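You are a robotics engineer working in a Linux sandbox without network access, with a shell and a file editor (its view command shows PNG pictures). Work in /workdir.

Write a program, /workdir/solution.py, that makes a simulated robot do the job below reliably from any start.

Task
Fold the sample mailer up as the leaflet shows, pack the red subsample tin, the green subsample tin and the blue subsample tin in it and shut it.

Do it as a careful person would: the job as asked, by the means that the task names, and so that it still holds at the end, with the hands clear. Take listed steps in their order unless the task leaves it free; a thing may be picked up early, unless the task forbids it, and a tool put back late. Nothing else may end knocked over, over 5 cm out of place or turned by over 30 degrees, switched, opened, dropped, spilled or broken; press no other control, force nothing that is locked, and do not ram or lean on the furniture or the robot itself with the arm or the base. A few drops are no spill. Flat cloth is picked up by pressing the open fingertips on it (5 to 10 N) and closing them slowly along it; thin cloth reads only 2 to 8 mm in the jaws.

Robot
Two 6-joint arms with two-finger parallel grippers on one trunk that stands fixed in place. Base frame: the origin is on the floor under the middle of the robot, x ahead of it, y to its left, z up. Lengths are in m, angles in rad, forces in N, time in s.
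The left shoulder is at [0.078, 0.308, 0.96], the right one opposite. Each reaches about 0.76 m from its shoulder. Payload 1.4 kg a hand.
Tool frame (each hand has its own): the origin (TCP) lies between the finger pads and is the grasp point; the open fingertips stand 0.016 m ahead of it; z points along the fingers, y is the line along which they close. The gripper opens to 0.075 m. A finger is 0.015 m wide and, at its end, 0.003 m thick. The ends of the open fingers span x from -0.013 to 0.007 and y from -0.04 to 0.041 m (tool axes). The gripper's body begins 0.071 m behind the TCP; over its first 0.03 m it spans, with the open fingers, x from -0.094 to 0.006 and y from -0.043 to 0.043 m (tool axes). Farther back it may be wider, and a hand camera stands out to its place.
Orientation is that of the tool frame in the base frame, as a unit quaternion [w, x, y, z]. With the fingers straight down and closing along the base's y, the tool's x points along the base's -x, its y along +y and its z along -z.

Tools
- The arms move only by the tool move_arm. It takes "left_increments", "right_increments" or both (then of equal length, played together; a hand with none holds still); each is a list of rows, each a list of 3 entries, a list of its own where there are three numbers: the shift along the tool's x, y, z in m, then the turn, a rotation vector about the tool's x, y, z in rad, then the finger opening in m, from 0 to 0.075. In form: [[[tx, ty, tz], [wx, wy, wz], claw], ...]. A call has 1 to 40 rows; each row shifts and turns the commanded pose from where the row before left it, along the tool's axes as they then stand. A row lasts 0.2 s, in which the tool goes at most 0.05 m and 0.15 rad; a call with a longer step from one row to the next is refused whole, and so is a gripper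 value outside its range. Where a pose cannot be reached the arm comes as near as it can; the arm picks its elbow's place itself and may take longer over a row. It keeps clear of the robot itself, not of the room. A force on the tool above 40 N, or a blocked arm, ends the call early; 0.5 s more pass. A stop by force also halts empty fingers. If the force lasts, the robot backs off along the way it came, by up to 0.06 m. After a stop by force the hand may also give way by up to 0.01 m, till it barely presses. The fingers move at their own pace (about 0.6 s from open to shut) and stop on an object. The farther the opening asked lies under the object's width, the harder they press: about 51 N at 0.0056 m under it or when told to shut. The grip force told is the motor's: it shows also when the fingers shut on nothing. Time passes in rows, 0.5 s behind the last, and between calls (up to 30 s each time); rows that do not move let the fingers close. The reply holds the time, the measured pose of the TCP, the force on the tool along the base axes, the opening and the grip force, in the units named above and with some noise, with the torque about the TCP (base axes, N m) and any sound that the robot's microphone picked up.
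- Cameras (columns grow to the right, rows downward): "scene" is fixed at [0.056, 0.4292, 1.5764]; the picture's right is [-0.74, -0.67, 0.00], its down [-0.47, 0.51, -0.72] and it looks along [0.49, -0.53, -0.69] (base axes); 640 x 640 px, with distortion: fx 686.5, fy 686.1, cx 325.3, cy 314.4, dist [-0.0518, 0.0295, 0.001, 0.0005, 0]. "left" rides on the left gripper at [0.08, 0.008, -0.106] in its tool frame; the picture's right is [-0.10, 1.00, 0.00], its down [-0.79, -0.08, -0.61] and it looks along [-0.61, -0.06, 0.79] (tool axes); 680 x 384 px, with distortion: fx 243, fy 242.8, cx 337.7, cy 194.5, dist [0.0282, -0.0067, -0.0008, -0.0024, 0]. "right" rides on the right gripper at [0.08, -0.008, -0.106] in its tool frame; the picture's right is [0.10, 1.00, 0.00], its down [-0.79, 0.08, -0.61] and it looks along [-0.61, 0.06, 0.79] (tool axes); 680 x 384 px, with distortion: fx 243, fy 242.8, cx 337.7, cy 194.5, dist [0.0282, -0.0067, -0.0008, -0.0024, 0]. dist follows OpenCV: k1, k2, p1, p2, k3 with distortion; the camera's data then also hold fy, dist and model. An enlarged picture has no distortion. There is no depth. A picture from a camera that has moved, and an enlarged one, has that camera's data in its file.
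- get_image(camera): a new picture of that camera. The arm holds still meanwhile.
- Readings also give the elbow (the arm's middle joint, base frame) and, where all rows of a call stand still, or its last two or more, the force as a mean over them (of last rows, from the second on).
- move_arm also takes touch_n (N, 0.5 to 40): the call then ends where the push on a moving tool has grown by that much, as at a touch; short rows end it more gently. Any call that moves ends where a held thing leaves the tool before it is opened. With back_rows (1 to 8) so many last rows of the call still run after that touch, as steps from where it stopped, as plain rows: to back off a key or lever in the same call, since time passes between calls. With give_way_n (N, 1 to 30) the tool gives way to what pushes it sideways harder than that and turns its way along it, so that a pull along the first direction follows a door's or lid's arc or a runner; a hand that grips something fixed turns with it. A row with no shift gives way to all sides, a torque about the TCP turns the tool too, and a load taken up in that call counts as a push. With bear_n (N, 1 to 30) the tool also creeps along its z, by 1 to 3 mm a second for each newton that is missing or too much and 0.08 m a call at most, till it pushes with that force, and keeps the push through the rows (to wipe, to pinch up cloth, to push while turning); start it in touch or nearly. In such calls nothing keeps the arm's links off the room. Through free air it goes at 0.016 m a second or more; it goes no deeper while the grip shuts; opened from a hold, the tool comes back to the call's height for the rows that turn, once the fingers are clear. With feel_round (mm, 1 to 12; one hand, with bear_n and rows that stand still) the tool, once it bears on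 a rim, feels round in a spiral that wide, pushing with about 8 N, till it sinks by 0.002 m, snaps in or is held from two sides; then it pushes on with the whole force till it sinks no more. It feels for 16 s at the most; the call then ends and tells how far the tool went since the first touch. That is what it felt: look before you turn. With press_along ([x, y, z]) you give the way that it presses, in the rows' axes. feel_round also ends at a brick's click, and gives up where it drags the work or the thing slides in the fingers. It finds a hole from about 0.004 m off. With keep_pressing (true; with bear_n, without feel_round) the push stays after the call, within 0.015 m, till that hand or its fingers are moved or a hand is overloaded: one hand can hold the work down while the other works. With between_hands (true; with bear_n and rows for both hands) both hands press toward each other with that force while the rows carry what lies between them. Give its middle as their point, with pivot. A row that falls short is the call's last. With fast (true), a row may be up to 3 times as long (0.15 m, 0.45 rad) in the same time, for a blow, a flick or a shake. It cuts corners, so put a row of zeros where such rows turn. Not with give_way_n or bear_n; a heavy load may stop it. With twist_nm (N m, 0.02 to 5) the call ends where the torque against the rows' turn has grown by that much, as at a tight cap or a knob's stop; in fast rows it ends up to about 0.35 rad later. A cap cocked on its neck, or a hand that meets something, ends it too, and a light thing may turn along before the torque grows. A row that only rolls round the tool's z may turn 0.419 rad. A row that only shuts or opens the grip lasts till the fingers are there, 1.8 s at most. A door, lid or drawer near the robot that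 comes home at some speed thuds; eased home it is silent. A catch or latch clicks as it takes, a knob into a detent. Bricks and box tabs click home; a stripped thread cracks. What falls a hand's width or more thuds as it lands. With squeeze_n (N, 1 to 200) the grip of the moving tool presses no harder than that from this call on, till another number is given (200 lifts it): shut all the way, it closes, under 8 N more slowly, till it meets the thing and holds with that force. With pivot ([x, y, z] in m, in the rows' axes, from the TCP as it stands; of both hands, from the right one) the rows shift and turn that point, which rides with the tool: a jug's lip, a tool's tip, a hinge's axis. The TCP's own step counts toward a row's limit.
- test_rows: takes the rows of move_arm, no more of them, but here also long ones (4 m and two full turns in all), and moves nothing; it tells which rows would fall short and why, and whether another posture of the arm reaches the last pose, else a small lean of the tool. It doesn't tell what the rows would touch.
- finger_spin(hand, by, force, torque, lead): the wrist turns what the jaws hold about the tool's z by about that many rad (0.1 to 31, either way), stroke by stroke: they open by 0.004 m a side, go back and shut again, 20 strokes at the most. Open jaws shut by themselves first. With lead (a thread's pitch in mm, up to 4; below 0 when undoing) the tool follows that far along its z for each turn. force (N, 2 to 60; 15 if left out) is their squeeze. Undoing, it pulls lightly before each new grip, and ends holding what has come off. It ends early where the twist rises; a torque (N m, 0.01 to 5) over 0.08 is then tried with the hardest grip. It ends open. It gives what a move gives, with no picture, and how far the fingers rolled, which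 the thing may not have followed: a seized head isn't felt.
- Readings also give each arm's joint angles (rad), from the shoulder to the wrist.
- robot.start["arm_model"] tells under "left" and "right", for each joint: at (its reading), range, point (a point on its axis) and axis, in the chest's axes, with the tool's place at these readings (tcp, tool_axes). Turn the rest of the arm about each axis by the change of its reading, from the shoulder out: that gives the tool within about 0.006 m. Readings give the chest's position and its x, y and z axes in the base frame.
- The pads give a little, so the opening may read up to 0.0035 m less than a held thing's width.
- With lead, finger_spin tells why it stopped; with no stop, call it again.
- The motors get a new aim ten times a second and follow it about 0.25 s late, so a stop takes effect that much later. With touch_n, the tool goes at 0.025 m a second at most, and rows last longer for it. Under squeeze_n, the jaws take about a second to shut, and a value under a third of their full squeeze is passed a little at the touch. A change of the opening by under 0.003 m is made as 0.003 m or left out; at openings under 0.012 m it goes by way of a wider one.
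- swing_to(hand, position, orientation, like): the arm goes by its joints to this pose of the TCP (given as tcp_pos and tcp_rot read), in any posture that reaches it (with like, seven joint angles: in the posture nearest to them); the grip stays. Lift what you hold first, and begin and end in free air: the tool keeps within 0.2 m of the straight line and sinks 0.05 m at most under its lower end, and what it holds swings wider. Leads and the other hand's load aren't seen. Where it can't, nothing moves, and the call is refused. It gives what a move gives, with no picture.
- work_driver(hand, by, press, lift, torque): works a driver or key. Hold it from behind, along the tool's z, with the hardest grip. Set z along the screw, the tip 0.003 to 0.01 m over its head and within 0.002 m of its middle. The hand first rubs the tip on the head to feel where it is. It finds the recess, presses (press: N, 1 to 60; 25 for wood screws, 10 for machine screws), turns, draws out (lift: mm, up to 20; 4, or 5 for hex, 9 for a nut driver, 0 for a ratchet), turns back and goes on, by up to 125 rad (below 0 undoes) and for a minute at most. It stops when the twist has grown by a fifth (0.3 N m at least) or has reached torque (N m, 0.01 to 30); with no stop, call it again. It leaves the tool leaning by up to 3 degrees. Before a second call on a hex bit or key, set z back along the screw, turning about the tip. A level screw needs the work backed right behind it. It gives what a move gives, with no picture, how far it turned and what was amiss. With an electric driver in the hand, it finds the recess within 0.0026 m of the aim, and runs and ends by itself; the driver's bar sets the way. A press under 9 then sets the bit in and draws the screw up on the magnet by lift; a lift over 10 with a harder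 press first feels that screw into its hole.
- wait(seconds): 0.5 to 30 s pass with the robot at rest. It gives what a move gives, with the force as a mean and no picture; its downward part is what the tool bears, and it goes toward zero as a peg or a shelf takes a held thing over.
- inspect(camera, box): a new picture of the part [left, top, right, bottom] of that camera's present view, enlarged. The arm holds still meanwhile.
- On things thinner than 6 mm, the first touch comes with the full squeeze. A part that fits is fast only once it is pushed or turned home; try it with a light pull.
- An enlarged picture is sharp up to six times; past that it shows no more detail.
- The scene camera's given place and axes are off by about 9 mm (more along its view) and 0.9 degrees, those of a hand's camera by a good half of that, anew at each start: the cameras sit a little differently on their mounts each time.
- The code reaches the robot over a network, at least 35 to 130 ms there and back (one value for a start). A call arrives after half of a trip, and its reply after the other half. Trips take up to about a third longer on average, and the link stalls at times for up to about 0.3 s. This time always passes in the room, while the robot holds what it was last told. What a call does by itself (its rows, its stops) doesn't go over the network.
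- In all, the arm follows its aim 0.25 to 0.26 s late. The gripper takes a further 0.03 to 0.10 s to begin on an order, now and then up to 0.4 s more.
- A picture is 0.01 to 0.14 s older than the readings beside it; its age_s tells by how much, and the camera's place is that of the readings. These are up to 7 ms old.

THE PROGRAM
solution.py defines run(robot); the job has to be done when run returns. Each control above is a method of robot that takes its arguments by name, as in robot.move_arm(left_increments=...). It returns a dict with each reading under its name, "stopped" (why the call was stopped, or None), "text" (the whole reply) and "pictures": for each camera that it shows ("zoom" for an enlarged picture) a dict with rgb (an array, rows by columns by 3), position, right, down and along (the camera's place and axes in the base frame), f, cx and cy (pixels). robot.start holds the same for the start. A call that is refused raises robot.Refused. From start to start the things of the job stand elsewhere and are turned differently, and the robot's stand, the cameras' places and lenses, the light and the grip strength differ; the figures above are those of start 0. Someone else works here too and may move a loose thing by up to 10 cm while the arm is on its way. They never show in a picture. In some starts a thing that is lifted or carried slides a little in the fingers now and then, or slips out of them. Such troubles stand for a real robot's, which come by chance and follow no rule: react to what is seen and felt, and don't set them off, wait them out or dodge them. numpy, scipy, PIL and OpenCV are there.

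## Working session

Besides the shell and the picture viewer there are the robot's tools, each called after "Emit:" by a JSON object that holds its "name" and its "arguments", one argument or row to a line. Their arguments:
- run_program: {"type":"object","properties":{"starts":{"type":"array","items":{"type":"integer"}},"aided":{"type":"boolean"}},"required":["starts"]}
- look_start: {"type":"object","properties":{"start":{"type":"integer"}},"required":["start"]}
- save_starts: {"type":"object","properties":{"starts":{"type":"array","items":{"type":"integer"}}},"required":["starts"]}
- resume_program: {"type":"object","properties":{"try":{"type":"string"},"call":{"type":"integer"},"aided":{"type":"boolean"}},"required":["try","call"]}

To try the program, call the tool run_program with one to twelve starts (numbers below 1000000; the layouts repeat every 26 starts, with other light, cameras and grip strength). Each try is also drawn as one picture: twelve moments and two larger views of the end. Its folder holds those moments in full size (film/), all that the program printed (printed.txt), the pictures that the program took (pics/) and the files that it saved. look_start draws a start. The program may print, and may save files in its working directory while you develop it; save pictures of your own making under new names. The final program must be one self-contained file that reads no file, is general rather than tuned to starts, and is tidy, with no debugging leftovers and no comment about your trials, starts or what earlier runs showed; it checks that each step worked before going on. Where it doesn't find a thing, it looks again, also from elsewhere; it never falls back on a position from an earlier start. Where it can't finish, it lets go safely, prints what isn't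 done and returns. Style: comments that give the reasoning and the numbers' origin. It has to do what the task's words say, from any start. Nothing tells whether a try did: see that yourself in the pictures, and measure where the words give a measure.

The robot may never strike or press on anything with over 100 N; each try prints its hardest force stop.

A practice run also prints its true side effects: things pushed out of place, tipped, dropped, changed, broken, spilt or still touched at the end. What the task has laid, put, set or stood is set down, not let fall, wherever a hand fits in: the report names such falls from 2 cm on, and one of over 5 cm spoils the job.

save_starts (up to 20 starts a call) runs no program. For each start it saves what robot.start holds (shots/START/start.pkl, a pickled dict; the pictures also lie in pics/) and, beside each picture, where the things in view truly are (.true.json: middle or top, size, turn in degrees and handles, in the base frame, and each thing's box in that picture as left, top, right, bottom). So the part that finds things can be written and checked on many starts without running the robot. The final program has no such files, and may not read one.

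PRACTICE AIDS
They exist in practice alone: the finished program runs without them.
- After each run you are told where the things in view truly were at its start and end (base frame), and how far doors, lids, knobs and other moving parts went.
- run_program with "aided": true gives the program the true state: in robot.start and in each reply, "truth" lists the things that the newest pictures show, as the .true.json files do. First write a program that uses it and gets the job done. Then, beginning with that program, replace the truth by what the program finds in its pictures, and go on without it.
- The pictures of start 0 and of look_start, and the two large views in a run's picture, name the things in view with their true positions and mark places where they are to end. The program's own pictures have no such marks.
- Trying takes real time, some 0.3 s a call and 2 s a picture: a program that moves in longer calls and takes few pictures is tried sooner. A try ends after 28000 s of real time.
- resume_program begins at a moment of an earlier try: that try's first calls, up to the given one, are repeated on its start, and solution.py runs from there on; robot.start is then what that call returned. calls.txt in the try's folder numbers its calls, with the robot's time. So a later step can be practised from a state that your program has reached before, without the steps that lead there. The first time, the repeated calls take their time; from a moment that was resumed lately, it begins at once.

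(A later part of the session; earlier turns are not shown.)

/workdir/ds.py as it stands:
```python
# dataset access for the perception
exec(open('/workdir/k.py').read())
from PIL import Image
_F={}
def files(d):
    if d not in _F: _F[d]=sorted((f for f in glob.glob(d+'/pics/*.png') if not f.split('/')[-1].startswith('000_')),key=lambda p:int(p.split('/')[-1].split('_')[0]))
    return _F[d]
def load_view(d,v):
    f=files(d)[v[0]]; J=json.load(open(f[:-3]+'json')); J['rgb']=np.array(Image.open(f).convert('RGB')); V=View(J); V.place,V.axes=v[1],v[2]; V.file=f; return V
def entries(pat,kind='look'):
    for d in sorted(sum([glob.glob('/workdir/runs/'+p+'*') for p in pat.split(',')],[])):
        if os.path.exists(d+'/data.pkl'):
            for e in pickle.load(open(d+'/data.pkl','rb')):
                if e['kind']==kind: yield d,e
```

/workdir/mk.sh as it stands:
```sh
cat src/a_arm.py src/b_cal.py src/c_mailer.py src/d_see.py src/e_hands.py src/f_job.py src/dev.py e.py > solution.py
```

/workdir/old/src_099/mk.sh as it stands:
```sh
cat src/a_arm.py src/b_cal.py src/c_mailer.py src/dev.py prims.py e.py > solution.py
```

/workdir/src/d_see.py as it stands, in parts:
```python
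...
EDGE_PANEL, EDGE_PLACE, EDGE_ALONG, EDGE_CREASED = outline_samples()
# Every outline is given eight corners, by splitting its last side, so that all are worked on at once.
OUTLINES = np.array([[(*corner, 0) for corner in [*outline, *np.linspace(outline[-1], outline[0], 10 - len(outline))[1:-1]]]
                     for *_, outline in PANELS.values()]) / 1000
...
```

```bash
cd /workdir && cat src/b_cal.py && cat src/dev.py
```

```text
# ---------------------------------------------------------------- pictures

class View:
    """A picture with its camera's place and axes (columns: right, down, along)."""

    def __init__(self, picture):
        self.picture = picture
        self.rgb = cv2.GaussianBlur(picture["rgb"].astype(np.float32), (0, 0), 0.7)
        self.place = np.array(picture["position"], float)
        self.axes = Rotation.from_matrix(np.array([picture[k] for k in ("right", "down", "along")]).T).as_matrix()

    def project(self, points, place=None, axes=None):
        """Pixels of points, and whether the picture shows them."""
        pic = self.picture
        local = (points - (self.place if place is None else place)) @ (self.axes if axes is None else axes)
        depth = np.maximum(local[..., 2], 0.2 * np.linalg.norm(local, axis=-1))     # what lies behind goes far aside
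        x, y = local[..., 0] / depth, local[..., 1] / depth
        if "dist" in pic:
            k1, k2, p1, p2, k3 = pic["dist"]
            r2 = np.minimum(x * x + y * y, 3)       # the lens model holds to the picture's corners only
            gain = 1 + r2 * (k1 + r2 * (k2 + r2 * k3))
            x, y = x * gain + 2 * p1 * x * y + p2 * (r2 + 2 * x * x), y * gain + p1 * (r2 + 2 * y * y) + 2 * p2 * x * y
        pixels = np.stack([pic["cx"] + pic["f"] * x, pic["cy"] + pic.get("fy", pic["f"]) * y], -1)
        return pixels, ((pixels > 3) & (pixels < np.array(self.rgb.shape[1::-1]) - 4)).all(-1)

    def sample(self, pixels):
        pixels = pixels.astype(np.float32)
        return cv2.remap(self.rgb, pixels[..., 0], pixels[..., 1], cv2.INTER_LINEAR, borderMode=cv2.BORDER_REPLICATE)


# Straight cut edges of the flat blank's right half (mm), card on their left hand.
FLAT_EDGES = [[(10.7, -109.3), (90, -109.3)],
              [(91, -107.3), (112.5, -105.7), (136.7, -91.5), (136.7, -58.5)],
              [(137, -52.7), (151.8, -52.7)], [(153, -48.5), (213.7, -46), (213.7, -10)],
              [(213.7, 10), (213.7, 46), (153, 48.5)], [(151.8, 52.7), (137, 52.7)],
              [(136.7, 58.5), (136.7, 91.5), (112.5, 105.7), (100, 106.6)],
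              [(106.4, 123.6), (115.4, 132.1), (130.2, 154.2), (130.2, 185.7), (83, 201.7)],
              [(76.7, 210), (76.7, 238)], [(55, 260), (0, 260)],
              [(84, -11), (84, 11)], [(88.7, 11), (88.7, -11)]]
CARD = 0.0028       # thickness of the card (m)


def edge_points(lines, spacing=4.0):
    """Points along polylines and their mirror images, with the outward normals (mm)."""
    points, normals = [], []
    for line in lines:
        for a, b in zip(np.array(line[:-1], float), np.array(line[1:], float)):
            length, along = np.linalg.norm(b - a), unit(b - a)
            count = max(1, int((length - 3) / spacing))
            for share in (np.arange(count) + 0.5) / count:
                points.append(a + along * (1.5 + share * (length - 3)))
                normals.append((along[1], -along[0]))
    return [np.r_[a, np.array(a) * [-1, 1]] for a in (points, normals)]


def locate_camera(view, centre, yaw, guess=None, reaches=(24, 16, 10, 6, 4, 3, 3)):
    """Correct a camera's pose until the flat blank's edges lie on those in its picture.

    Returns the shift and turn, their information matrix and the count of edge points that agree.
    """
    points, normals = edge_points(FLAT_EDGES)
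    frame = rot("z", yaw)
    points = np.c_[points / 1000, np.full(len(points), CARD)] @ frame.T + centre
    normals = np.c_[normals, np.zeros(len(normals))] @ frame.T
    x = np.zeros(6) if guess is None else guess.copy()
    prior = np.diag(np.r_[[0.02] * 3, [0.08] * 3] ** -2.0)

    def shown(where, x):
        return view.project(where, view.place + x[:3], turn(x[3:]) @ view.axes)

    for reach in reaches:
        # Where the cut face shows, the edge is as vague as that face is wide.
        sight = view.place + x[:3] - points
        face = np.clip((sight * normals).sum(1) / sight[:, 2], 0, 9)
        where = points - np.outer(face > 0, UP * CARD / 2)
        pixels, good = shown(where, x)
        tangent = unit(shown(where + 1e-4 * np.cross(UP, normals), x)[0] - pixels + 1e-12)
        across = tangent[:, ::-1] * [1, -1]
        scale = ((shown(where + 1e-3 * normals, x)[0] - pixels) * across).sum(1)
        across *= np.sign(scale)[:, None]
        offsets = np.arange(-reach - 2, reach + 2.01, 0.5)
        colour = view.sample(pixels[:, None] + offsets[:, None] * across[:, None])
        bright, brown = colour.sum(2), colour[..., 0] - colour[..., 2]
        hand = (bright < 150) & (brown < 0.07 * bright + 3)
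        hand = cv2.dilate(hand.astype(np.uint8), np.ones((1, 11))) > 0
        fall = (brown[:, :-4] - brown[:, 4:]) * ~hand[:, 2:-2] * (brown > 0.1 * bright)[:, :-4]
        fall = fall * np.exp(-0.5 * (offsets[2:-2] / (1.2 * reach)) ** 2)
        peak, each = fall[:, 1:-1].argmax(1) + 1, np.arange(len(fall))
        a, b, c = (fall[each, peak + i] for i in (-1, 0, 1))
        found = offsets[2:-2][peak] + 0.25 * (a - c) / np.minimum(a - 2 * b + c, -1e-6)
        good &= (b > 10) & (b >= a) & (b >= c)
        jacobian = np.stack([((shown(where, x + d)[0] - pixels) * across).sum(1) for d in np.eye(6) * 1e-5], 1) / 1e-5
        sigma = np.hypot(0.3, 0.7 * face * np.abs(scale))
        coarse, change = reach / 4 * (reach > 3), np.zeros(6)
        for _ in range(8):
            miss = found - jacobian @ change
            weight = 0.3 * good / (sigma ** 2 + coarse ** 2 / 2) / (1 + (miss / np.hypot(2 * sigma, coarse)) ** 2) ** 2
            information = jacobian.T @ (jacobian * weight[:, None])
            change = np.linalg.solve(information + prior, jacobian.T @ (weight * found) - prior @ x)
        x += change
    return x, information + prior, int((good & (np.abs(found - jacobian @ change) < 2.5 * sigma)).sum())


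class Sight:
    """A hand camera's picture with the state of its arm. Given points, it is enlarged to frame them."""

    def __init__(self, robot, arm, points=None):
        self.arm, self.q = arm, arm.q_read + arm.bend(arm.q_read) - arm.cal[:6]
        if points is None:
            self.adopt(robot.get_image(camera=arm.hand)["pictures"][arm.hand], *arm.read_pose)
            return
        # The first picture tells how the camera sits on the hand, and so where the points will show.
        self.adopt(robot.start["pictures"][arm.hand], *arm.pose_in(robot.start))
        size = np.array(self.view.rgb.shape[1::-1])
        pixels = np.clip(self.view.project(points)[0], 0, size)
        first, last = pixels.min(0), pixels.max(0)
        half = np.clip(((last - first) / size).max() + 0.04, 0.2, 0.99) * size / 2
        middle = np.clip((first + last) / 2, half, size - 1 - half)
        reply = robot.inspect(camera=arm.hand, box=np.r_[middle - half, middle + half].astype(int).tolist())
        self.adopt(reply["pictures"]["zoom"], *arm.read_pose)

    def adopt(self, picture, tcp, axes):
        self.view = View(picture)
        self.mount = axes.T @ (self.view.place - tcp) - [0, 0, TIP], axes.T @ self.view.axes
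        self.update()

    def update(self):
        """Put the view where the arm's present calibration says it was."""
        cal = self.arm.cal
        self.tip, axes = self.arm.place(self.q + cal[:6])
        self.view.place = self.tip + axes @ (self.mount[0] + cal[6:9])
        self.view.axes = axes @ turn(cal[9:12]) @ self.mount[1]


def calibration_slopes(arm, q, mount):
    """How the camera's pose, taken about the fingertips, changes with the 18 calibration values."""
    tcp, axes, jacobian, _ = arm.chain(q)
    slopes = np.zeros((6, 18))
    slopes[:, :6] = jacobian
    slopes[:3, :6] -= skew(TIP * axes[:, 2]) @ jacobian[3:]
    slopes[:3, 6:9] = slopes[3:, 9:12] = axes
    slopes[:3, 9:12] = skew(axes @ mount) @ axes
    slopes[:3, 12:15] = slopes[3:, 15:] = np.eye(3)
    slopes[:3, 15:] = -skew(tcp + TIP * axes[:, 2] - arm.foot)
    return slopes


POSE_NOISE = np.r_[[0.0005] * 3, [0.0017] * 3]      # what the arm model leaves unexplained (m, rad)


def calibrate(arms, batches):
    """Fit both arms' calibration and the blank's poses to camera poses measured against the blank.

    Each batch is a dict of the blank's centre and yaw while it lay still, and the sights of it.
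    """
    size = 36 + 3 * len(batches)
    prior = np.r_[CAL_SPREAD, CAL_SPREAD, [0.05, 0.05, 0.2] * len(batches)] ** -2.0
    for _ in range(6):
        normal = np.diag(prior)
        right_side = -prior * np.r_[arms["left"].cal, arms["right"].cal, np.zeros(size - 36)]
        for number, batch in enumerate(batches):
            frame = rot("z", batch["yaw"])
            for sight in batch["sights"]:
                sight.update()
                arm, lever = sight.arm, sight.tip - sight.view.place
                spin = rotvec(frame @ sight.seen[1] @ sight.view.axes.T)
                miss = np.r_[frame @ sight.seen[0] + batch["centre"] - sight.view.place + np.cross(spin, lever), spin]
                slopes = np.zeros((6, size))
                first = 18 * HANDS.index(arm.hand)
                slopes[:, first:first + 18] = calibration_slopes(arm, sight.q + arm.cal[:6], sight.mount[0])
                first = 36 + 3 * number
                slopes[0, first] = slopes[1, first + 1] = slopes[5, first + 2] = -1
                slopes[:3, first + 2] = -np.cross(UP, sight.tip - batch["centre"])
                carry = np.block([[np.eye(3), -skew(lever)], [np.zeros((3, 3)), np.eye(3)]])
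                weight = np.linalg.inv(carry @ sight.spread @ carry.T + np.diag(POSE_NOISE ** 2))
                sight.miss = math.sqrt(miss @ weight @ miss / 6)
                weight /= 1 + (sight.miss / 3) ** 2
                normal += slopes.T @ weight @ slopes
                right_side += slopes.T @ weight @ miss
        change = np.linalg.solve(normal, right_side)
        arms["left"].cal += change[:18]
        arms["right"].cal += change[18:36]
        for batch, (dx, dy, spin) in zip(batches, change[36:].reshape(-1, 3)):
            batch["centre"] = batch["centre"] + [dx, dy, 0]
            batch["yaw"] += math.degrees(spin)
    for arm in arms.values():
        arm.tip, arm.axes = arm.place(arm.q_read + arm.bend(arm.q_read))
        arm.aim = Aim(*arm.place(arm.q + arm.bend(arm.q)), arm.aim.opening)


def measure_against_blank(sight, batch):
    """Add a sight to the batch if the flat blank's outline is found in it."""
    guesses = [np.zeros(6)] + [np.r_[0, 0, 0, 0.06 * axis] for axis in np.r_[np.eye(3), -np.eye(3)]]
    x, information, count = max((locate_camera(sight.view, batch["centre"], batch["yaw"], guess)
                                 for guess in guesses), key=lambda fit: fit[2])
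    if count < 70:
        return False
    frame = rot("z", batch["yaw"])
    sight.seen = frame.T @ (sight.view.place + x[:3] - batch["centre"]), frame.T @ turn(x[3:]) @ sight.view.axes
    sight.spread = np.linalg.inv(information)
    batch["sights"].append(sight)
    return True


CAMERA_AT = np.array([0.08, 0, -0.122])     # the hand camera, from the fingertips, in tool axes (m)
CAMERA_LOOKS = np.array([-0.61, 0, 0.79])


def calibration_aims(arm, target, count, taken, lowest):
    """Poses that look at the target and between them tell most about the arm's calibration."""
    random = np.random.default_rng(len(taken))
    candidates = []
    for _ in range(600):
        axes = (rot("x", arm.side * random.uniform(-10, 45)) @ rot("y", random.uniform(-35, 25))
                @ rot("z", arm.side * random.uniform(-50, 120)) @ DOWN)
        looks = axes @ CAMERA_LOOKS
        if looks[2] > -0.5:
            continue
        camera = target + np.r_[random.uniform(-0.09, 0.09, 2), 0] - looks * random.uniform(0.2, 0.36)
        aim = Aim(camera - axes @ CAMERA_AT, axes, 0.0)
        # Stay ahead of the robot's own shelf, above the tins and on this arm's side.
        if not (TABLE + lowest < aim.tip[2] < TABLE + lowest + 0.1 and camera[2] > TABLE + 0.1
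                and camera[0] > 0.25 and aim.tip[0] > 0.25 and arm.side * aim.tip[1] < 0.08
                and max(camera[1], aim.tip[1]) < 0.34):
            continue
        try:
            q = arm.posture(aim, arm.q, 0.12, lean=0.5)
        except OutOfReach:
            continue
        candidates.append((aim, q, calibration_slopes(arm, q, CAMERA_AT) / POSE_NOISE[:, None]))
        if len(candidates) == 60:
            break
    known = np.diag(CAL_SPREAD ** -2.0)
    for q in taken:
        slopes = calibration_slopes(arm, q, CAMERA_AT) / POSE_NOISE[:, None]
        known += slopes.T @ slopes
    chosen = []
    while candidates and len(chosen) < count:
        chosen.append(candidates.pop(int(np.argmax([np.linalg.slogdet(known + s.T @ s)[1] for _, _, s in candidates]))))
        known += chosen[-1][2].T @ chosen[-1][2]
    return [aim for aim, q, _ in sorted(chosen, key=lambda candidate: arm.side * -candidate[1][5])]


import pickle, json, os, glob, time, traceback
MOCK=os.getcwd().startswith('/tmp/mock')
def log(*a):
    with open('log.txt','a') as f: print(*a,file=f)
def things(rep):
    t=rep.get('truth') or []
    return t if isinstance(t, list) else t['things']
SHORT={'fw':'front','bw':'back','l':'lid','tf':'tuck'}
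for _h in HANDS: SHORT.update({_h[0]+k:_h+' '+v for k,v in dict(fe='front ear',be='back ear',ow='outer',wt='top',iw='inner',lw='wing').items()})
LONG={v:k for k,v in SHORT.items()}
def truth_mailer(ts):
    T={t['name']:t for t in ts}
    if 'sample mailer' not in T: return None
    t=T['sample mailer']; c=np.array(t['centre']); yaw=t['yaw']; ys=[]
    for n,x in T.items():
        if n.endswith(('outer wall','front wall','back wall')):
            a=x['axis']; ys.append(math.degrees(math.atan2(a[1],a[0])))
    if ys: yaw=yaw+np.clip(np.mean([(y-yaw+45)%90-45 for y in ys]),-.5,.5)
    c[2]=TABLE
    return c,yaw,t.get('tilt') or 0
def truth_angles(ts): return {SHORT[''.join(w[0] for w in t['name'].split()[2:])]:t['now'] for t in ts if 'now' in t and t['name'].startswith('sample mailer')}
class Counter:
    LIM=32
    def __init__(s,robot,n=0): s._r=robot; s.n=n; s.start=robot.start; s.Refused=robot.Refused; s.shots=[]; s.pics=0; s.last=robot.start; s.clock=0
    def __getattr__(s,name):
        f=getattr(s._r,name)
        def call(**kw):
            s.n+=1; r=s.last=f(**kw); s.clock=r.get('time',s.clock)
            if name=='wait' and 'steady_sight' in [f.name for f in traceback.extract_stack()]: log('   sway')
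            if name in('inspect','get_image'): s.shots=s.shots[-1:]+[r]; s.pics+=1
            if r.get('heard'): log('  SOUND',s.n,str(r['heard'])[:60])
            if r.get('stopped'): log('  STOP',s.n,r['stopped'].replace('stopped in ','').replace('the force on the tool passed its limit','force')[:45])
            for h in HANDS:
                F=np.array(r.get(h+'_ft_force',[0]))
                if name=='move_arm' and np.linalg.norm(F)>Counter.LIM: log('   F',s.n,h[0],np.round(F).astype(int))
            for key in r:
                if "out of reach" in key: log("  FAR",s.n,key[:200],str(r[key])[:200])
                if not key.startswith(("left","right","stopped","text","time","chest","heard","truth","pictures","arm_model","taken","stops so far")) and "times;" not in key: log("  KEY",s.n,key[:60],str(r[key])[:100])
            return r
        return call
class Halt(Exception): pass
EDGES=[.385,.34,.29,.29,.24,.29,.335,.29,.29,.34,.29,.29,.24,.24,.34,.29,.29,.39,.29,.29,.245,.295,.24,.24,.34,.34]
_adopt=Sight.adopt
def _take(self,*a):
    _adopt(self,*a); r=getattr(Counter,'now',None)
    if r and r.shots: self.view.index=r.pics-1; self.view.truth=things(r.shots[-1])
Sight.adopt=_take
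MOVES=[]
_send=Rig.send; _move=Rig.move
def _logged(self,paths,**kw):
    q0={h:self.arms[h].q.copy() for h in paths}; r=_move(self,paths,**kw)
    if not MOCK:
        st=[f.name for f in traceback.extract_stack()][-3:-1]
        for h in paths:
            A=self.arms[h]; MOVES.append(dict(h=h,call=self.robot.n,by=st,kw=kw,q0=q0[h],q=A.q,err=A.q_read-A.q,lead=A.lead,play=A.play,tip=A.tip-A.aim.tip,push=A.aim.push,extra=A.extra,stop=r,at=A.aim.tip,F=A.force))
    return r
Rig.move=_logged
class Dev(Job):
    STRICT=False; VISION=False
    def setup(s):
        s.data=[]; s.shift=(np.zeros(3),np.zeros(3),0.0); s.stage=0; s.what=''; s.said={}; s.saves=0
        ts=things(s.robot.start); s.n=s.layout=None
        if ts:
            c=truth_mailer(ts)[0]
            s.layout=min(range(26),key=lambda n:np.linalg.norm(np.array(json.load(open(f'/workdir/shots/{n}/pics/000_scene.true.json'))['things'][0]['centre'])-c))
            tins=[np.array(t['centre']) for t in ts if 'tin' in t['name']]; s.true_tins={c:np.r_[p[:2],TABLE] for c,p in zip(COLOURS,tins)}
    def mine(s,p): a,b,d=s.shift; return rot('z',d)@(np.array(p)-a)+b
    def true_now(s,views,guess):
        ts=[t for v in views for t in v.truth]; tm=truth_mailer(ts); ang=truth_angles(ts)
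        m=Mailer(s.mine(tm[0]),tm[1]+s.shift[2],{**guess.angles,**ang}) if tm else guess.folded(ang)
        if 'back' not in ang and 'lid' in ang:
            t=next(t for t in ts if t['name']=='sample mailer lid'); p=m.flat('base',s.mine(t['pivot']))
            ang['back']=math.degrees(math.atan2(p[2],p[1]-51.5)); m=m.folded(ang)
        return m,ang,tm
    def record(s,kind,views,**kw):
        if MOCK: return
        s.data.append(dict(kind=kind,what=s.what,call=s.robot.n,views=[(v.index,v.place,v.axes) for v in views],hands={h:(A.tip,A.axes,A.width) for h,A in s.arms.items()},holder=s.holder,latched=set(s.latched),**kw)); pickle.dump(s.data,open('data.pkl','wb'))
    def measure(s,views,guess,expected):
        if MOCK: s.robot._r.state=guess; return guess
        extra=[]
        for name in (*expected,'front','back'):
            for h in sorted(HANDS,key=lambda h:(h==s.holder,not name.startswith(h)))[:2]:
                if name not in truth_angles([t for v in views+extra for t in v.truth]):
                    extra.append(Sight(s.robot,s.arms[h],np.array([guess.on(name,*c) for c in PANELS[name][3]])).view)
            if name not in truth_angles([t for v in views+extra for t in v.truth]):
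                V=View(s.robot.start['pictures']['scene']); p=np.clip(V.project(np.mean([guess.on(name,*c) for c in PANELS[name][3]],0))[0],30,609)
                V.truth=things(s.robot.inspect(camera='scene',box=np.r_[p-28,p+28].astype(int).tolist())); extra.append(V)
        m,ang,tm=s.true_now(views+extra,guess); pack=lambda m:(m.centre,m.yaw,m.angles)
        s.record('look',views,guess=pack(guess),expected=expected,truth=pack(m),seen=list(ang),posed=tm is not None,tilt=tm and tm[2])
        h=s.flat_home if s.stage<4 and s.flat_home else s.home; d=h.flat('base',m.centre); ch={k:v for k,v in ang.items() if abs(v-s.said.get(k,0))>2.5 or k in expected}; s.said.update(ch)
        log(f"   {s.robot.n} M{d[0]:.0f},{d[1]:.0f},{wrap(m.yaw-h.yaw):.0f}"+(f" t{tm[2]}" if tm and tm[2] else '' if tm else '?'),' '.join(f'{LONG[k]}={v:.0f}' for k,v in ch.items()),*[LONG[k]+'?' for k in expected if k not in ang])
        return m
    def find_blank(s,views):
        c,yaw,_=truth_mailer([t for v in views for t in v.truth]); s.record('blank',views,truth=(c,yaw)); return Mailer(c,yaw)
    def calibrate(s,count):
        if MOCK:
            for hand,arm in s.arms.items():
                s.rig.travel({OTHER[hand]: Aim([0.32, 0.36 * arm.side, 0.92], DOWN, 0.0)})
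                aims=calibration_aims(arm,s.mailer.at(*MIDDLE),count,[],0.06) if s.robot._r.full else []
                if s.robot._r.full and len(aims)<count: print('few aims',hand,len(aims))
                for aim in aims: s.rig.travel({hand:aim})
            s.batches.append(dict(sights=[])); s.stand_back(*HANDS); return
        super().calibrate(count); b=s.batches[-1]; tm=truth_mailer([t for x in b['sights'] for t in x.view.truth]); s.shift=(tm[0],b['centre'],wrap(b['yaw']-tm[1]))
        log('   cal',np.round((b['centre']-tm[0])[:2]*1000,1),round(s.shift[2],2),'miss',' '.join(f'{x.miss:.1f}' for x in b['sights']))
        s.record('cal',[x.view for x in b['sights']],truth=(b['centre'],b['yaw']))
    def find_edge(s,views): return EDGES[s.layout]
    def find_tins(s,views):
        s.record('tins',views,truth={c:s.mine(p) for c,p in s.true_tins.items()}); return {c:s.mine(p) for c,p in s.true_tins.items()}
    def is_bare(s,spot): return spot[0]<{13:.645,20:.665,4:.685,12:.68,22:.67,23:.68}.get(s.layout,1)
    def find_tin_again(s,colour,hand):
        if MOCK: return s.tins[colour]
        v=Sight(s.robot,s.arms[hand]).view; ts=[t for t in v.truth if 'tin' in t['name']]
        others=[p for c,p in s.tins.items() if c!=colour]
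        ts=[t for t in ts if all(np.linalg.norm((s.mine(t['centre'])-p)[:2])>0.02 for p in others)]
        if not ts: raise Trouble('tin not seen')
        t=min(ts,key=lambda t:np.linalg.norm(s.mine(t['centre'])-s.tins[colour])); p=np.r_[s.mine(t['centre'])[:2],TABLE]
        s.record('tin',[v],colour=colour,truth=s.mine(t['centre']),guess=s.tins[colour]); log('   tin',np.round((p-s.tins[colour])[:2]*1000),t['tilt'])
        return p
    def shot(s,camera):
        v=View(s.robot.get_image(camera=camera)['pictures'][camera]); v.truth=things(s.robot.last); return v
    def peek(s,camera='scene'):
        s.mailer=s.true_now([s.shot(camera)],s.mailer)[0]; return s.mailer
    def trace(s,first=0,last=9999,cams=('scene','left','right')):
        move=s.rig.move; s.count=0; s.tm=s.mailer
        def traced(paths,**kw):
            r=move(paths,**kw); s.count+=1
            if first<=s.count<=last:
                m,ang,tm=s.true_now([s.shot(c) for c in cams],s.tm); d=s.mailer.flat('base',m.centre); ch={k:v for k,v in ang.items() if abs(v-s.tm.angles[k])>1.5}; s.tm=m
                log(f"#{s.count} L{traceback.extract_stack()[-2].name[:5]}",*[h[0]+str(np.round(s.mailer.axes.T@(s.arms[h].tip-s.arms[h].aim.tip)*1000).astype(int)).replace('  ',' ') for h in paths],f"M{d[0]:.0f},{d[1]:.0f},{wrap(m.yaw-s.mailer.yaw):.0f}"+(f" t{tm[2]}" if tm and tm[2] else ''),' '.join(f'{LONG[k]}={v:.0f}' for k,v in ch.items()))
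            return r
        s.rig.move=traced; return s
    def save(s):
        if MOCK: return ''
        s.saves+=1; d={k:v for k,v in vars(s).items() if k not in('robot','rig','arms','data','batches','tm')}
        for k in('home','flat_home','mailer'): d[k]=d[k] and (d[k].centre,d[k].yaw,d[k].angles)
        d['batches']=[dict(b,sights=[{**{k:v for k,v in vars(x).items() if k not in('arm','view')},'hand':x.arm.hand} for x in b['sights']]) for b in s.batches]
        pickle.dump(dict(job=d,calls=s.robot.n,clicks=s.rig.clicks,start={k:v for k,v in s.robot.start.items()},arms={h:{**vars(A),'aim':vars(A.aim)} for h,A in s.arms.items()}) if s.saves==1 or 1 else 0,open(f'state_{s.robot.n}.pkl','wb'))
    def attempt(s,what,move):
        s.save(); s.what=what; log(f"{s.robot.n} {what}")
        if MOCK: print(what) if s.robot._r.verbose else None
        try: move()
        except Trouble as e:
            where=[f.name for f in traceback.extract_tb(e.__traceback__)][2:]
            log('  TROUBLE',s.robot.n,str(e)[:45],'/'.join(where))
            if MOCK: raise
            if s.STRICT:
                s.look(stay=HANDS); raise Halt
            s.back_off(); s.look()
    def go(s,last=99):
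        t=time.time()
        try:
            for s.stage,steps in list(enumerate(s.stages()))[s.stage:last+1]: s.work_through(steps)
            s.save(); log('DONE')
        except Halt: pass
        except Trouble as e:
            log('GIVEN UP',e)
            if MOCK: raise
        except Exception:
            log('CRASH',traceback.format_exc()[-700:])
            if MOCK: raise
        pickle.dump(MOVES,open('moves.pkl','wb'))
        log('calls',s.robot.n,'pics',s.robot.pics,'time',round(s.robot.clock),'real',round(time.time()-t))
def begin(robot):
    Counter.now=Counter(robot); job=Dev(Counter.now); job.setup(); return job
def resume(robot,run,call=None):
    fs=glob.glob(f'/workdir/runs/{run}*/state_{call or "*"}.pkl')
    ds=(pickle.load(open(f,'rb')) for f in fs); here=np.r_[robot.start['left_tcp_pos'],robot.start['right_tcp_pos']]
    d=min(ds,key=lambda d:np.linalg.norm(np.r_[d['arms']['left']['read_pose'][0],d['arms']['right']['read_pose'][0]]-here))
    Counter.now=r=Counter(robot,d['calls']); r.start=d['start']; s=Dev(r); s.data=[]; vars(s).update(d['job']); s.rig.clicks=d['clicks']
    for k in('home','flat_home','mailer'): setattr(s,k,getattr(s,k) and Mailer(*getattr(s,k)))
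    for h,v in d['arms'].items(): vars(s.arms[h]).update(v); s.arms[h].aim=Aim(**v['aim'])
    for b in s.batches:
        for i,x in enumerate(b['sights']):
            y=b['sights'][i]=Sight.__new__(Sight); vars(y).update(x); y.arm=s.arms[x['hand']]; y.view=View(d['start']['pictures']['left'])
    return s
```

```bash
cd /workdir && cat src/f_job.py
```

```text
# ---------------------------------------------------------------- the job

TIN_RADIUS = 0.021
SLOTS = (-45, 0, 45)        # where the tins stand along the box (mm)


def in_work_room(home, point):
    """Whether a tin at this point would be in the way of the flat blank or of a hand working low beside it."""
    u, v, _ = home.flat("base", point)
    return abs(u) < 175 and v < 295 or abs(u) < 205 and v < 230 or abs(u) < 335 and v < 125


class Job(Folder):
    def __init__(self, robot):
        super().__init__(robot)
        self.flat_home = None   # where the blank is to lie
        self.tins = {}          # colour: where it stands
        self.batches = []       # calibration pictures
        self.tuned = False

    # -- finding things

    def survey(self):
        """Find the blank, calibrate the arms roughly against it, and choose where to fold it."""
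        self.stand_back(*HANDS)
        sights = [Sight(self.robot, arm) for arm in self.arms.values()]
        self.mailer = self.find_blank([sight.view for sight in sights])
        self.calibrate(4)
        sights += self.batches[-1]["sights"]
        self.edge = self.find_edge([sight.view for sight in sights])
        self.tins = self.find_tins([sight.view for sight in sights])
        # The arms work best on a mailer 0.42 m out, but its base has to lie on the table.
        self.home = Mailer([max(0.42, self.edge + 0.058), -0.03, TABLE], -96 if self.edge < 0.36 else -92)
        # While it is flat, it may have to stay nearer, for the leaflet. And a finger that closes on
        # the front wall's edge must not catch the table's edge just before it.
        for nearer in (0, -10, 10, 20, 30, 40, 45):
            self.flat_home = Mailer(self.home.centre - [nearer / 1000, 0, 0], self.home.yaw)
            if (not -0.008 < self.flat_home.at(35, -109.3, 0)[0] - self.edge < 0.022
                    and all(self.is_bare(self.flat_home.at(u, v, 0)) for u, v in ((-70, 255), (0, 268), (70, 255)))):
                break

    def calibrate(self, count):
        batch = dict(centre=self.mailer.centre, yaw=self.mailer.yaw, sights=[])
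        for hand, arm in self.arms.items():
            taken = [sight.q for past in self.batches for sight in past["sights"] if sight.arm is arm]
            self.rig.travel({OTHER[hand]: Aim([0.32, 0.36 * arm.side, 0.92], DOWN, 0.0)})
            for aim in calibration_aims(arm, self.mailer.at(*MIDDLE), count, taken, 0.06):
                self.rig.travel({hand: aim}, hold=4)     # a picture is older than its readings: stand still first
                measure_against_blank(Sight(self.robot, arm), batch)
        self.batches.append(batch)
        calibrate(self.arms, self.batches)
        self.mailer = Mailer(batch["centre"], batch["yaw"])
        self.stand_back(*HANDS)

    def tune(self):
        self.calibrate(6)
        self.tuned = True

    # -- setting out

    def way_home(self):
        """The poses through which the blank is slid. A long turn is made near the table's edge, clear of the leaflet."""
        if abs(wrap(self.flat_home.yaw - self.mailer.yaw)) < 25:
            return [self.flat_home]
        middle = np.r_[self.edge + 0.15, self.flat_home.at(*MIDDLE)[1:]]
        ends = [Mailer(middle - rot("z", yaw) @ MIDDLE / 1000, yaw) for yaw in (self.mailer.yaw, self.flat_home.yaw)]
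        return ends[int(np.linalg.norm(self.mailer.at(*MIDDLE) - middle) < 0.03):] + [self.flat_home]

    def at_home(self):
        u, v, _ = self.flat_home.flat("base", self.mailer.centre)
        return abs(u) < 15 and abs(v) < 7 and abs(wrap(self.mailer.yaw - self.flat_home.yaw)) < 2.5

    def slide_home(self):
        for _ in range(4):
            if not self.at_home():
                self.slide(self.way_home()[0])

    def in_the_way(self, point):
        poses = [self.mailer] + self.way_home()
        swept = np.concatenate([a.toward(b, share).corners() for a, b in zip(poses, poses[1:])
                                for share in np.linspace(0, 1, 12)])
        hull = cv2.convexHull((swept[:, :2] * 1000).astype(np.float32))
        return in_work_room(self.home, point) or cv2.pointPolygonTest(hull, tuple(point[:2] * 1000), True) > -36

    # -- tins

    def hand_for(self, point):
        return "left" if point[1] > self.home.centre[1] else "right"

    def tin_grip(self, hand, point, least=6):
        """The aim that grips a tin, leaning toward the shoulder no more than the reach asks for, and that lean."""
        arm = self.arms[hand]
        for lean in range(least, 47, 4):    # at more than 46 degrees the camera would meet the table
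            axes = arm.leaning_back(point, lean)
            grip = Aim(np.r_[point[:2], TABLE + 0.01] + 0.003 * axes[:, 2], axes, 0.072)
            if arm.reaches([grip.shifted(0.04 * UP), grip]):
                return grip, lean
        return None, 90

    def pick_tin(self, colour, least_lean=6):
        """Grip a tin. It may have been moved, so the hand looks again from just above it."""
        for _ in range(4):
            point = self.tins[colour]
            hand = self.hand_for(point)
            arm, (grip, lean) = self.arms[hand], self.tin_grip(hand, point, least_lean)
            if grip is None:
                raise Trouble(f"the {colour} tin stands out of reach")
            self.stand_back(OTHER[hand])
            self.rig.travel({hand: grip.shifted(0.04 * UP)})
            self.rig.settle(hand)
            self.tins[colour] = self.find_tin_again(colour, hand)
            if np.linalg.norm(self.tins[colour] - point) < 0.012:
                break
        else:
            raise Trouble(f"the {colour} tin does not stay where it was seen")
        grip = grip.shifted(self.tins[colour] - point)
        self.rig.move({hand: [grip.shifted(0.025 * UP), grip]}, step=0.015)
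        self.rig.settle(hand)
        self.rig.jaws(hand, 0.046, 1)
        self.rig.jaws(hand, 0, 4, squeeze_n=30)
        if not 0.036 < arm.width < 0.045:
            raise Trouble(f"the {colour} tin is not in the fingers")
        return hand, grip.but(opening=0), lean

    def spare_spot(self, colour):
        """The nearest bare spot of the table that is out of the way and in easy reach."""
        point = self.tins[colour]
        hand = self.hand_for(point)
        spots = [np.array([x, y, TABLE]) for x in np.arange(self.edge + 0.06, 0.66, 0.02)
                 for y in np.arange(-0.52, 0.37, 0.02)]
        for spot in sorted(spots, key=lambda spot: np.linalg.norm(spot - point)):
            if (self.hand_for(spot) == hand and np.linalg.norm((spot - self.arms[hand].foot)[:2]) < 0.56
                    and all(np.linalg.norm(spot - tin) > 0.085 for other, tin in self.tins.items() if other != colour)
                    and not any(self.in_the_way(spot + [dx, dy, 0]) for dx in (-0.01, 0.01) for dy in (-0.01, 0.01))
                    and self.is_bare(spot)):
                return spot
        raise Trouble(f"there is no room to put the {colour} tin aside")

    def well_placed(self, colour):
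        point = self.tins[colour]
        return not self.in_the_way(point) and self.tin_grip(self.hand_for(point), point)[1] <= 26

    def put_aside(self, colour):
        spot = self.spare_spot(colour)
        hand, grip, lean = self.pick_tin(colour, self.tin_grip(self.hand_for(spot), spot)[1])
        down = Aim(grip.tip + spot - self.tins[colour], self.arms[hand].leaning_back(spot, lean), 0)
        self.rig.move({hand: [grip.shifted(0.028 * UP), down.shifted(0.028 * UP)]})
        self.rig.move({hand: [down.shifted(0.008 * UP), down]}, step=0.005)
        self.rig.jaws(hand, 0.06, 2, squeeze_n=200)
        self.rig.move({hand: down.but(opening=0.065).shifted(0.045 * UP)})
        self.tins[colour] = spot
        self.tins[colour] = self.find_tin_again(colour, hand)
        self.stand_back(hand)

    def packed(self, colour):
        u, v, _ = self.mailer.flat("base", self.tins[colour])
        return abs(u) < 70 and abs(v) < 36

    def pack(self, colour):
        """Set a tin down in the box, in the free slot farthest from the hand."""
        if self.holder:
            self.let_go()
        point = self.tins[colour]
        if self.tin_grip(self.hand_for(point), point)[1] > 26:
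            self.put_aside(colour)
        hand, grip, lean = self.pick_tin(colour)
        mailer, side = self.look(stay=[hand]), self.arms[hand].side
        inside = [mailer.flat("base", self.tins[other])[0] for other in self.tins if self.packed(other)]
        slot = max(SLOTS[::-side], key=lambda u: min([abs(u - other) for other in inside] + [43]))
        axes = mailer.hand(side * 90, side * lean)

        def over(u, v, z, opening=0.0):
            return Aim(mailer.at(u, v, z + 10) + 0.003 * axes[:, 2], axes, opening)

        # Round the lid's wing before the hand turns, and low for as long as can be, lest the tin slip out.
        u, v, _ = mailer.flat("base", grip.tip)
        way = [mailer.at(side * max(side * u, 225), v, 42), mailer.at(side * 225, -30, 42)]
        self.rig.move({hand: [grip.shifted(0.032 * UP), *(Aim(tip, self.arms[hand].leaning_back(tip, lean), 0) for tip in way),
                              over(side * 190, -25, 45), over(side * 150, -20, 80), over(slot, -10, 74)]})
        self.rig.move({hand: over(slot, -4, 45)})
        self.rig.settle(hand)
        self.rig.move({hand: [over(slot, 0, 12), over(slot, 0, 3.5)]}, step=0.012)
        self.rig.jaws(hand, 0.047, 2, squeeze_n=200)
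        self.rig.move({hand: [over(slot, 0, 30, 0.047), over(slot, -10, 74, 0.047), over(side * 190, -25, 95, 0.05)]})
        self.tins[colour] = mailer.at(slot, 0, 0)
        self.look()
        self.tins[colour] = self.find_tin_again(colour, hand)

    # -- the whole job

    def stages(self):
        """Per stage its steps: what is to be done, whether it is, and the move that does it."""
        def past(name, degrees):
            return lambda: self.mailer.angles[name] >= degrees

        def step(what, done, move, *arguments):
            return what, done, lambda: move(*arguments)

        def tipped(hand):
            return lambda: self.mailer.rolled(hand) >= 7

        def side_steps(hand):
            def rolled():
                return hand in self.latched
            return [step(f"raise the {hand} side wall", lambda: rolled() or past(f"{hand} outer", 38)(), self.raise_side, hand),
                    step("stand the back wall up", lambda: self.latched or past("back", 81)(), self.poke_back, hand),
                    step(f"roll the {hand} inner wall down till it clicks", rolled, self.roll_side, hand)]

        def wing_steps(hand):
            return [step(f"crease the {hand} wing", past(f"{hand} wing", 40), self.crack_wing, hand),
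                    step(f"fold the {hand} wing in", past(f"{hand} wing", 91), self.fold_wing, hand)]

        def ear_steps(hand):
            return [step(f"fold the {hand} {wall} ear in", past(f"{hand} {wall} ear", 68), self.fold_ear, hand, wall)
                    for wall in ("back", "front")]

        def aside_steps():
            return [step(f"put the {colour} tin aside", lambda colour=colour: self.well_placed(colour), self.put_aside, colour)
                    for colour in COLOURS]

        return [
            [step("find the mailer and the tins", lambda: self.edge is not None, self.survey)],
            aside_steps() + [step("slide the blank within reach", self.at_home, self.slide_home),
                             step("calibrate the arms", lambda: self.tuned, self.tune)],
            [step(f"crease the {hand} side flap", tipped(hand), self.pry_side, hand) for hand in HANDS],
            [step("crease the front wall", past("front", 4), self.pry_front),
             step("crease the back wall", past("back", 20), self.crack_back),
             step("raise the front wall", past("front", 40), self.raise_front),
             step("raise the back wall", past("back", 78), self.raise_back)],
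            ear_steps("right"), ear_steps("left"), side_steps("left"), side_steps("right"),
            [step("open the lid wide", lambda: self.mailer.angles["lid"] < -10, self.bend_lid_back, "right")],
            [step(f"pack the {colour} tin", lambda colour=colour: self.packed(colour), self.pack, colour)
             for colour in COLOURS],
            wing_steps("right"), wing_steps("left"),
            [step("fold the tuck flap", past("tuck", 40), self.crack_tuck, "left"),
             step("shut the lid", past("lid", 85), self.shut)]]

    def work_through(self, steps):
        """Do the first step that is not done, and look again, till all are done."""
        tries = {}
        while True:
            what, _, move = next((step for step in steps if not step[1]()), (None,) * 3)
            if what is None:
                return
            tries[what] = tries.get(what, 0) + 1
            if tries[what] > 4:
                raise Trouble(f"cannot {what}")
            self.attempt(what, move)

    def attempt(self, what, move):
        try:
            move()
        except Trouble:
            self.back_off()
            self.look()
```

```bash
cd /workdir && sed -i 's/np.linspace(outline\[-1\], outline\[0\], 10 - len(outline))/np.linspace(outline[-1], outline[0], 12 - len(outline))/; s/Every outline is given eight corners/Every outline is given ten corners/' src/d_see.py && sh mk.sh && timeout 500 python3 ev.py 114_start14 sel=::4
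```

```text
114_start14 48 [-0.  -1.8 -0.1]  rfe0-6 |  ts-96
114_start14 189 [-1.2 -0.1  0. ]  row0+18 |  ts-27
114_start14 523 [ 0.5 -0.5  0.9]  fw90-12 |  ts-33
9 pose [-0.4  0.   0.2] [1.2 1.  0.3] time 2.5
fw-0.9±5 bw-0.1±2 l-0.2±3 tf+1.2±3 rfe-0.2±3 rbe+0.0±2 row+1.0±13 rwt-0.5±2 riw-0.5±1 rlw-1.5±3 lfe+0.8±1 lbe+1.4±3 low+1.5±2 lwt-0.4±0 liw-0.8±1 llw-1.5±3
```

```bash
cd /workdir && timeout 570 python3 ev.py 114,113
```

```text
113_start15 460 [  1.4 -17.4   8.8]  lfe89-6 lwt70+60 low89+9 liw90-32 lbe89-17 rbe80+8 llw7-6 |  ts-48
113_start15 471 [-4.4 -5.9  6.9]  lwt64+5 liw116-26 row1+72 | riw=-6 ts-79
114_start14 48 [-0.  -1.8 -0.1]  rfe0-6 |  ts-96
114_start14 160 [-0.  2.  0.]  l0+6 |  ts-21
114_start14 189 [-1.2 -0.1  0. ]  row0+18 |  ts-27
114_start14 227 [ 1.1  2.4 -0.6]  lbe-27+6 |  ts-35
114_start14 296 [-0.7  0.1 -0.2]  fw87-23 |  ts-19
114_start14 393 [ 0.1 -1.   0. ]  lwt98-15 liw41+15 lbe89-6 |  ts-33
114_start14 412 [ 0.2  2.  -0.6] t2 rfe86+6 fw86-5 |  ts-26
114_start14 497 [3.  0.5 0. ]  rbe89-6 |  ts-36
114_start14 523 [ 0.5 -0.5  0.9]  fw90-12 |  ts-33
114_start15 264 [2.5 0.  0. ]  tf-1-7 |  ts-61
114_start15 279 [ 0.8  1.4 -0. ]  rbe11+68 | fw=48 ts-28
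114_start15 395 [ 1.2  0.7 -0.3]  lwt60+20 lfe89-6 liw75-26 lbe88-6 llw22-23 |  ts-35
114_start15 418 [3.5 3.5 0.5]  fw88-6 lbe82+8 |  ts-68
58 pose [0.3 0.2 0.2] [1.5 2.6 1.5] time 2.8
fw-0.9±4 bw-0.1±3 l+0.0±4 tf-0.5±4 rfe+0.0±3 rbe+0.0±2 row+0.5±2 rwt-0.5±2 riw-0.5±2 rlw-0.2±2 lfe+0.5±3 lbe+0.5±6 low+1.4±2 lwt+0.0±5 liw-0.5±12 llw+0.0±3
```

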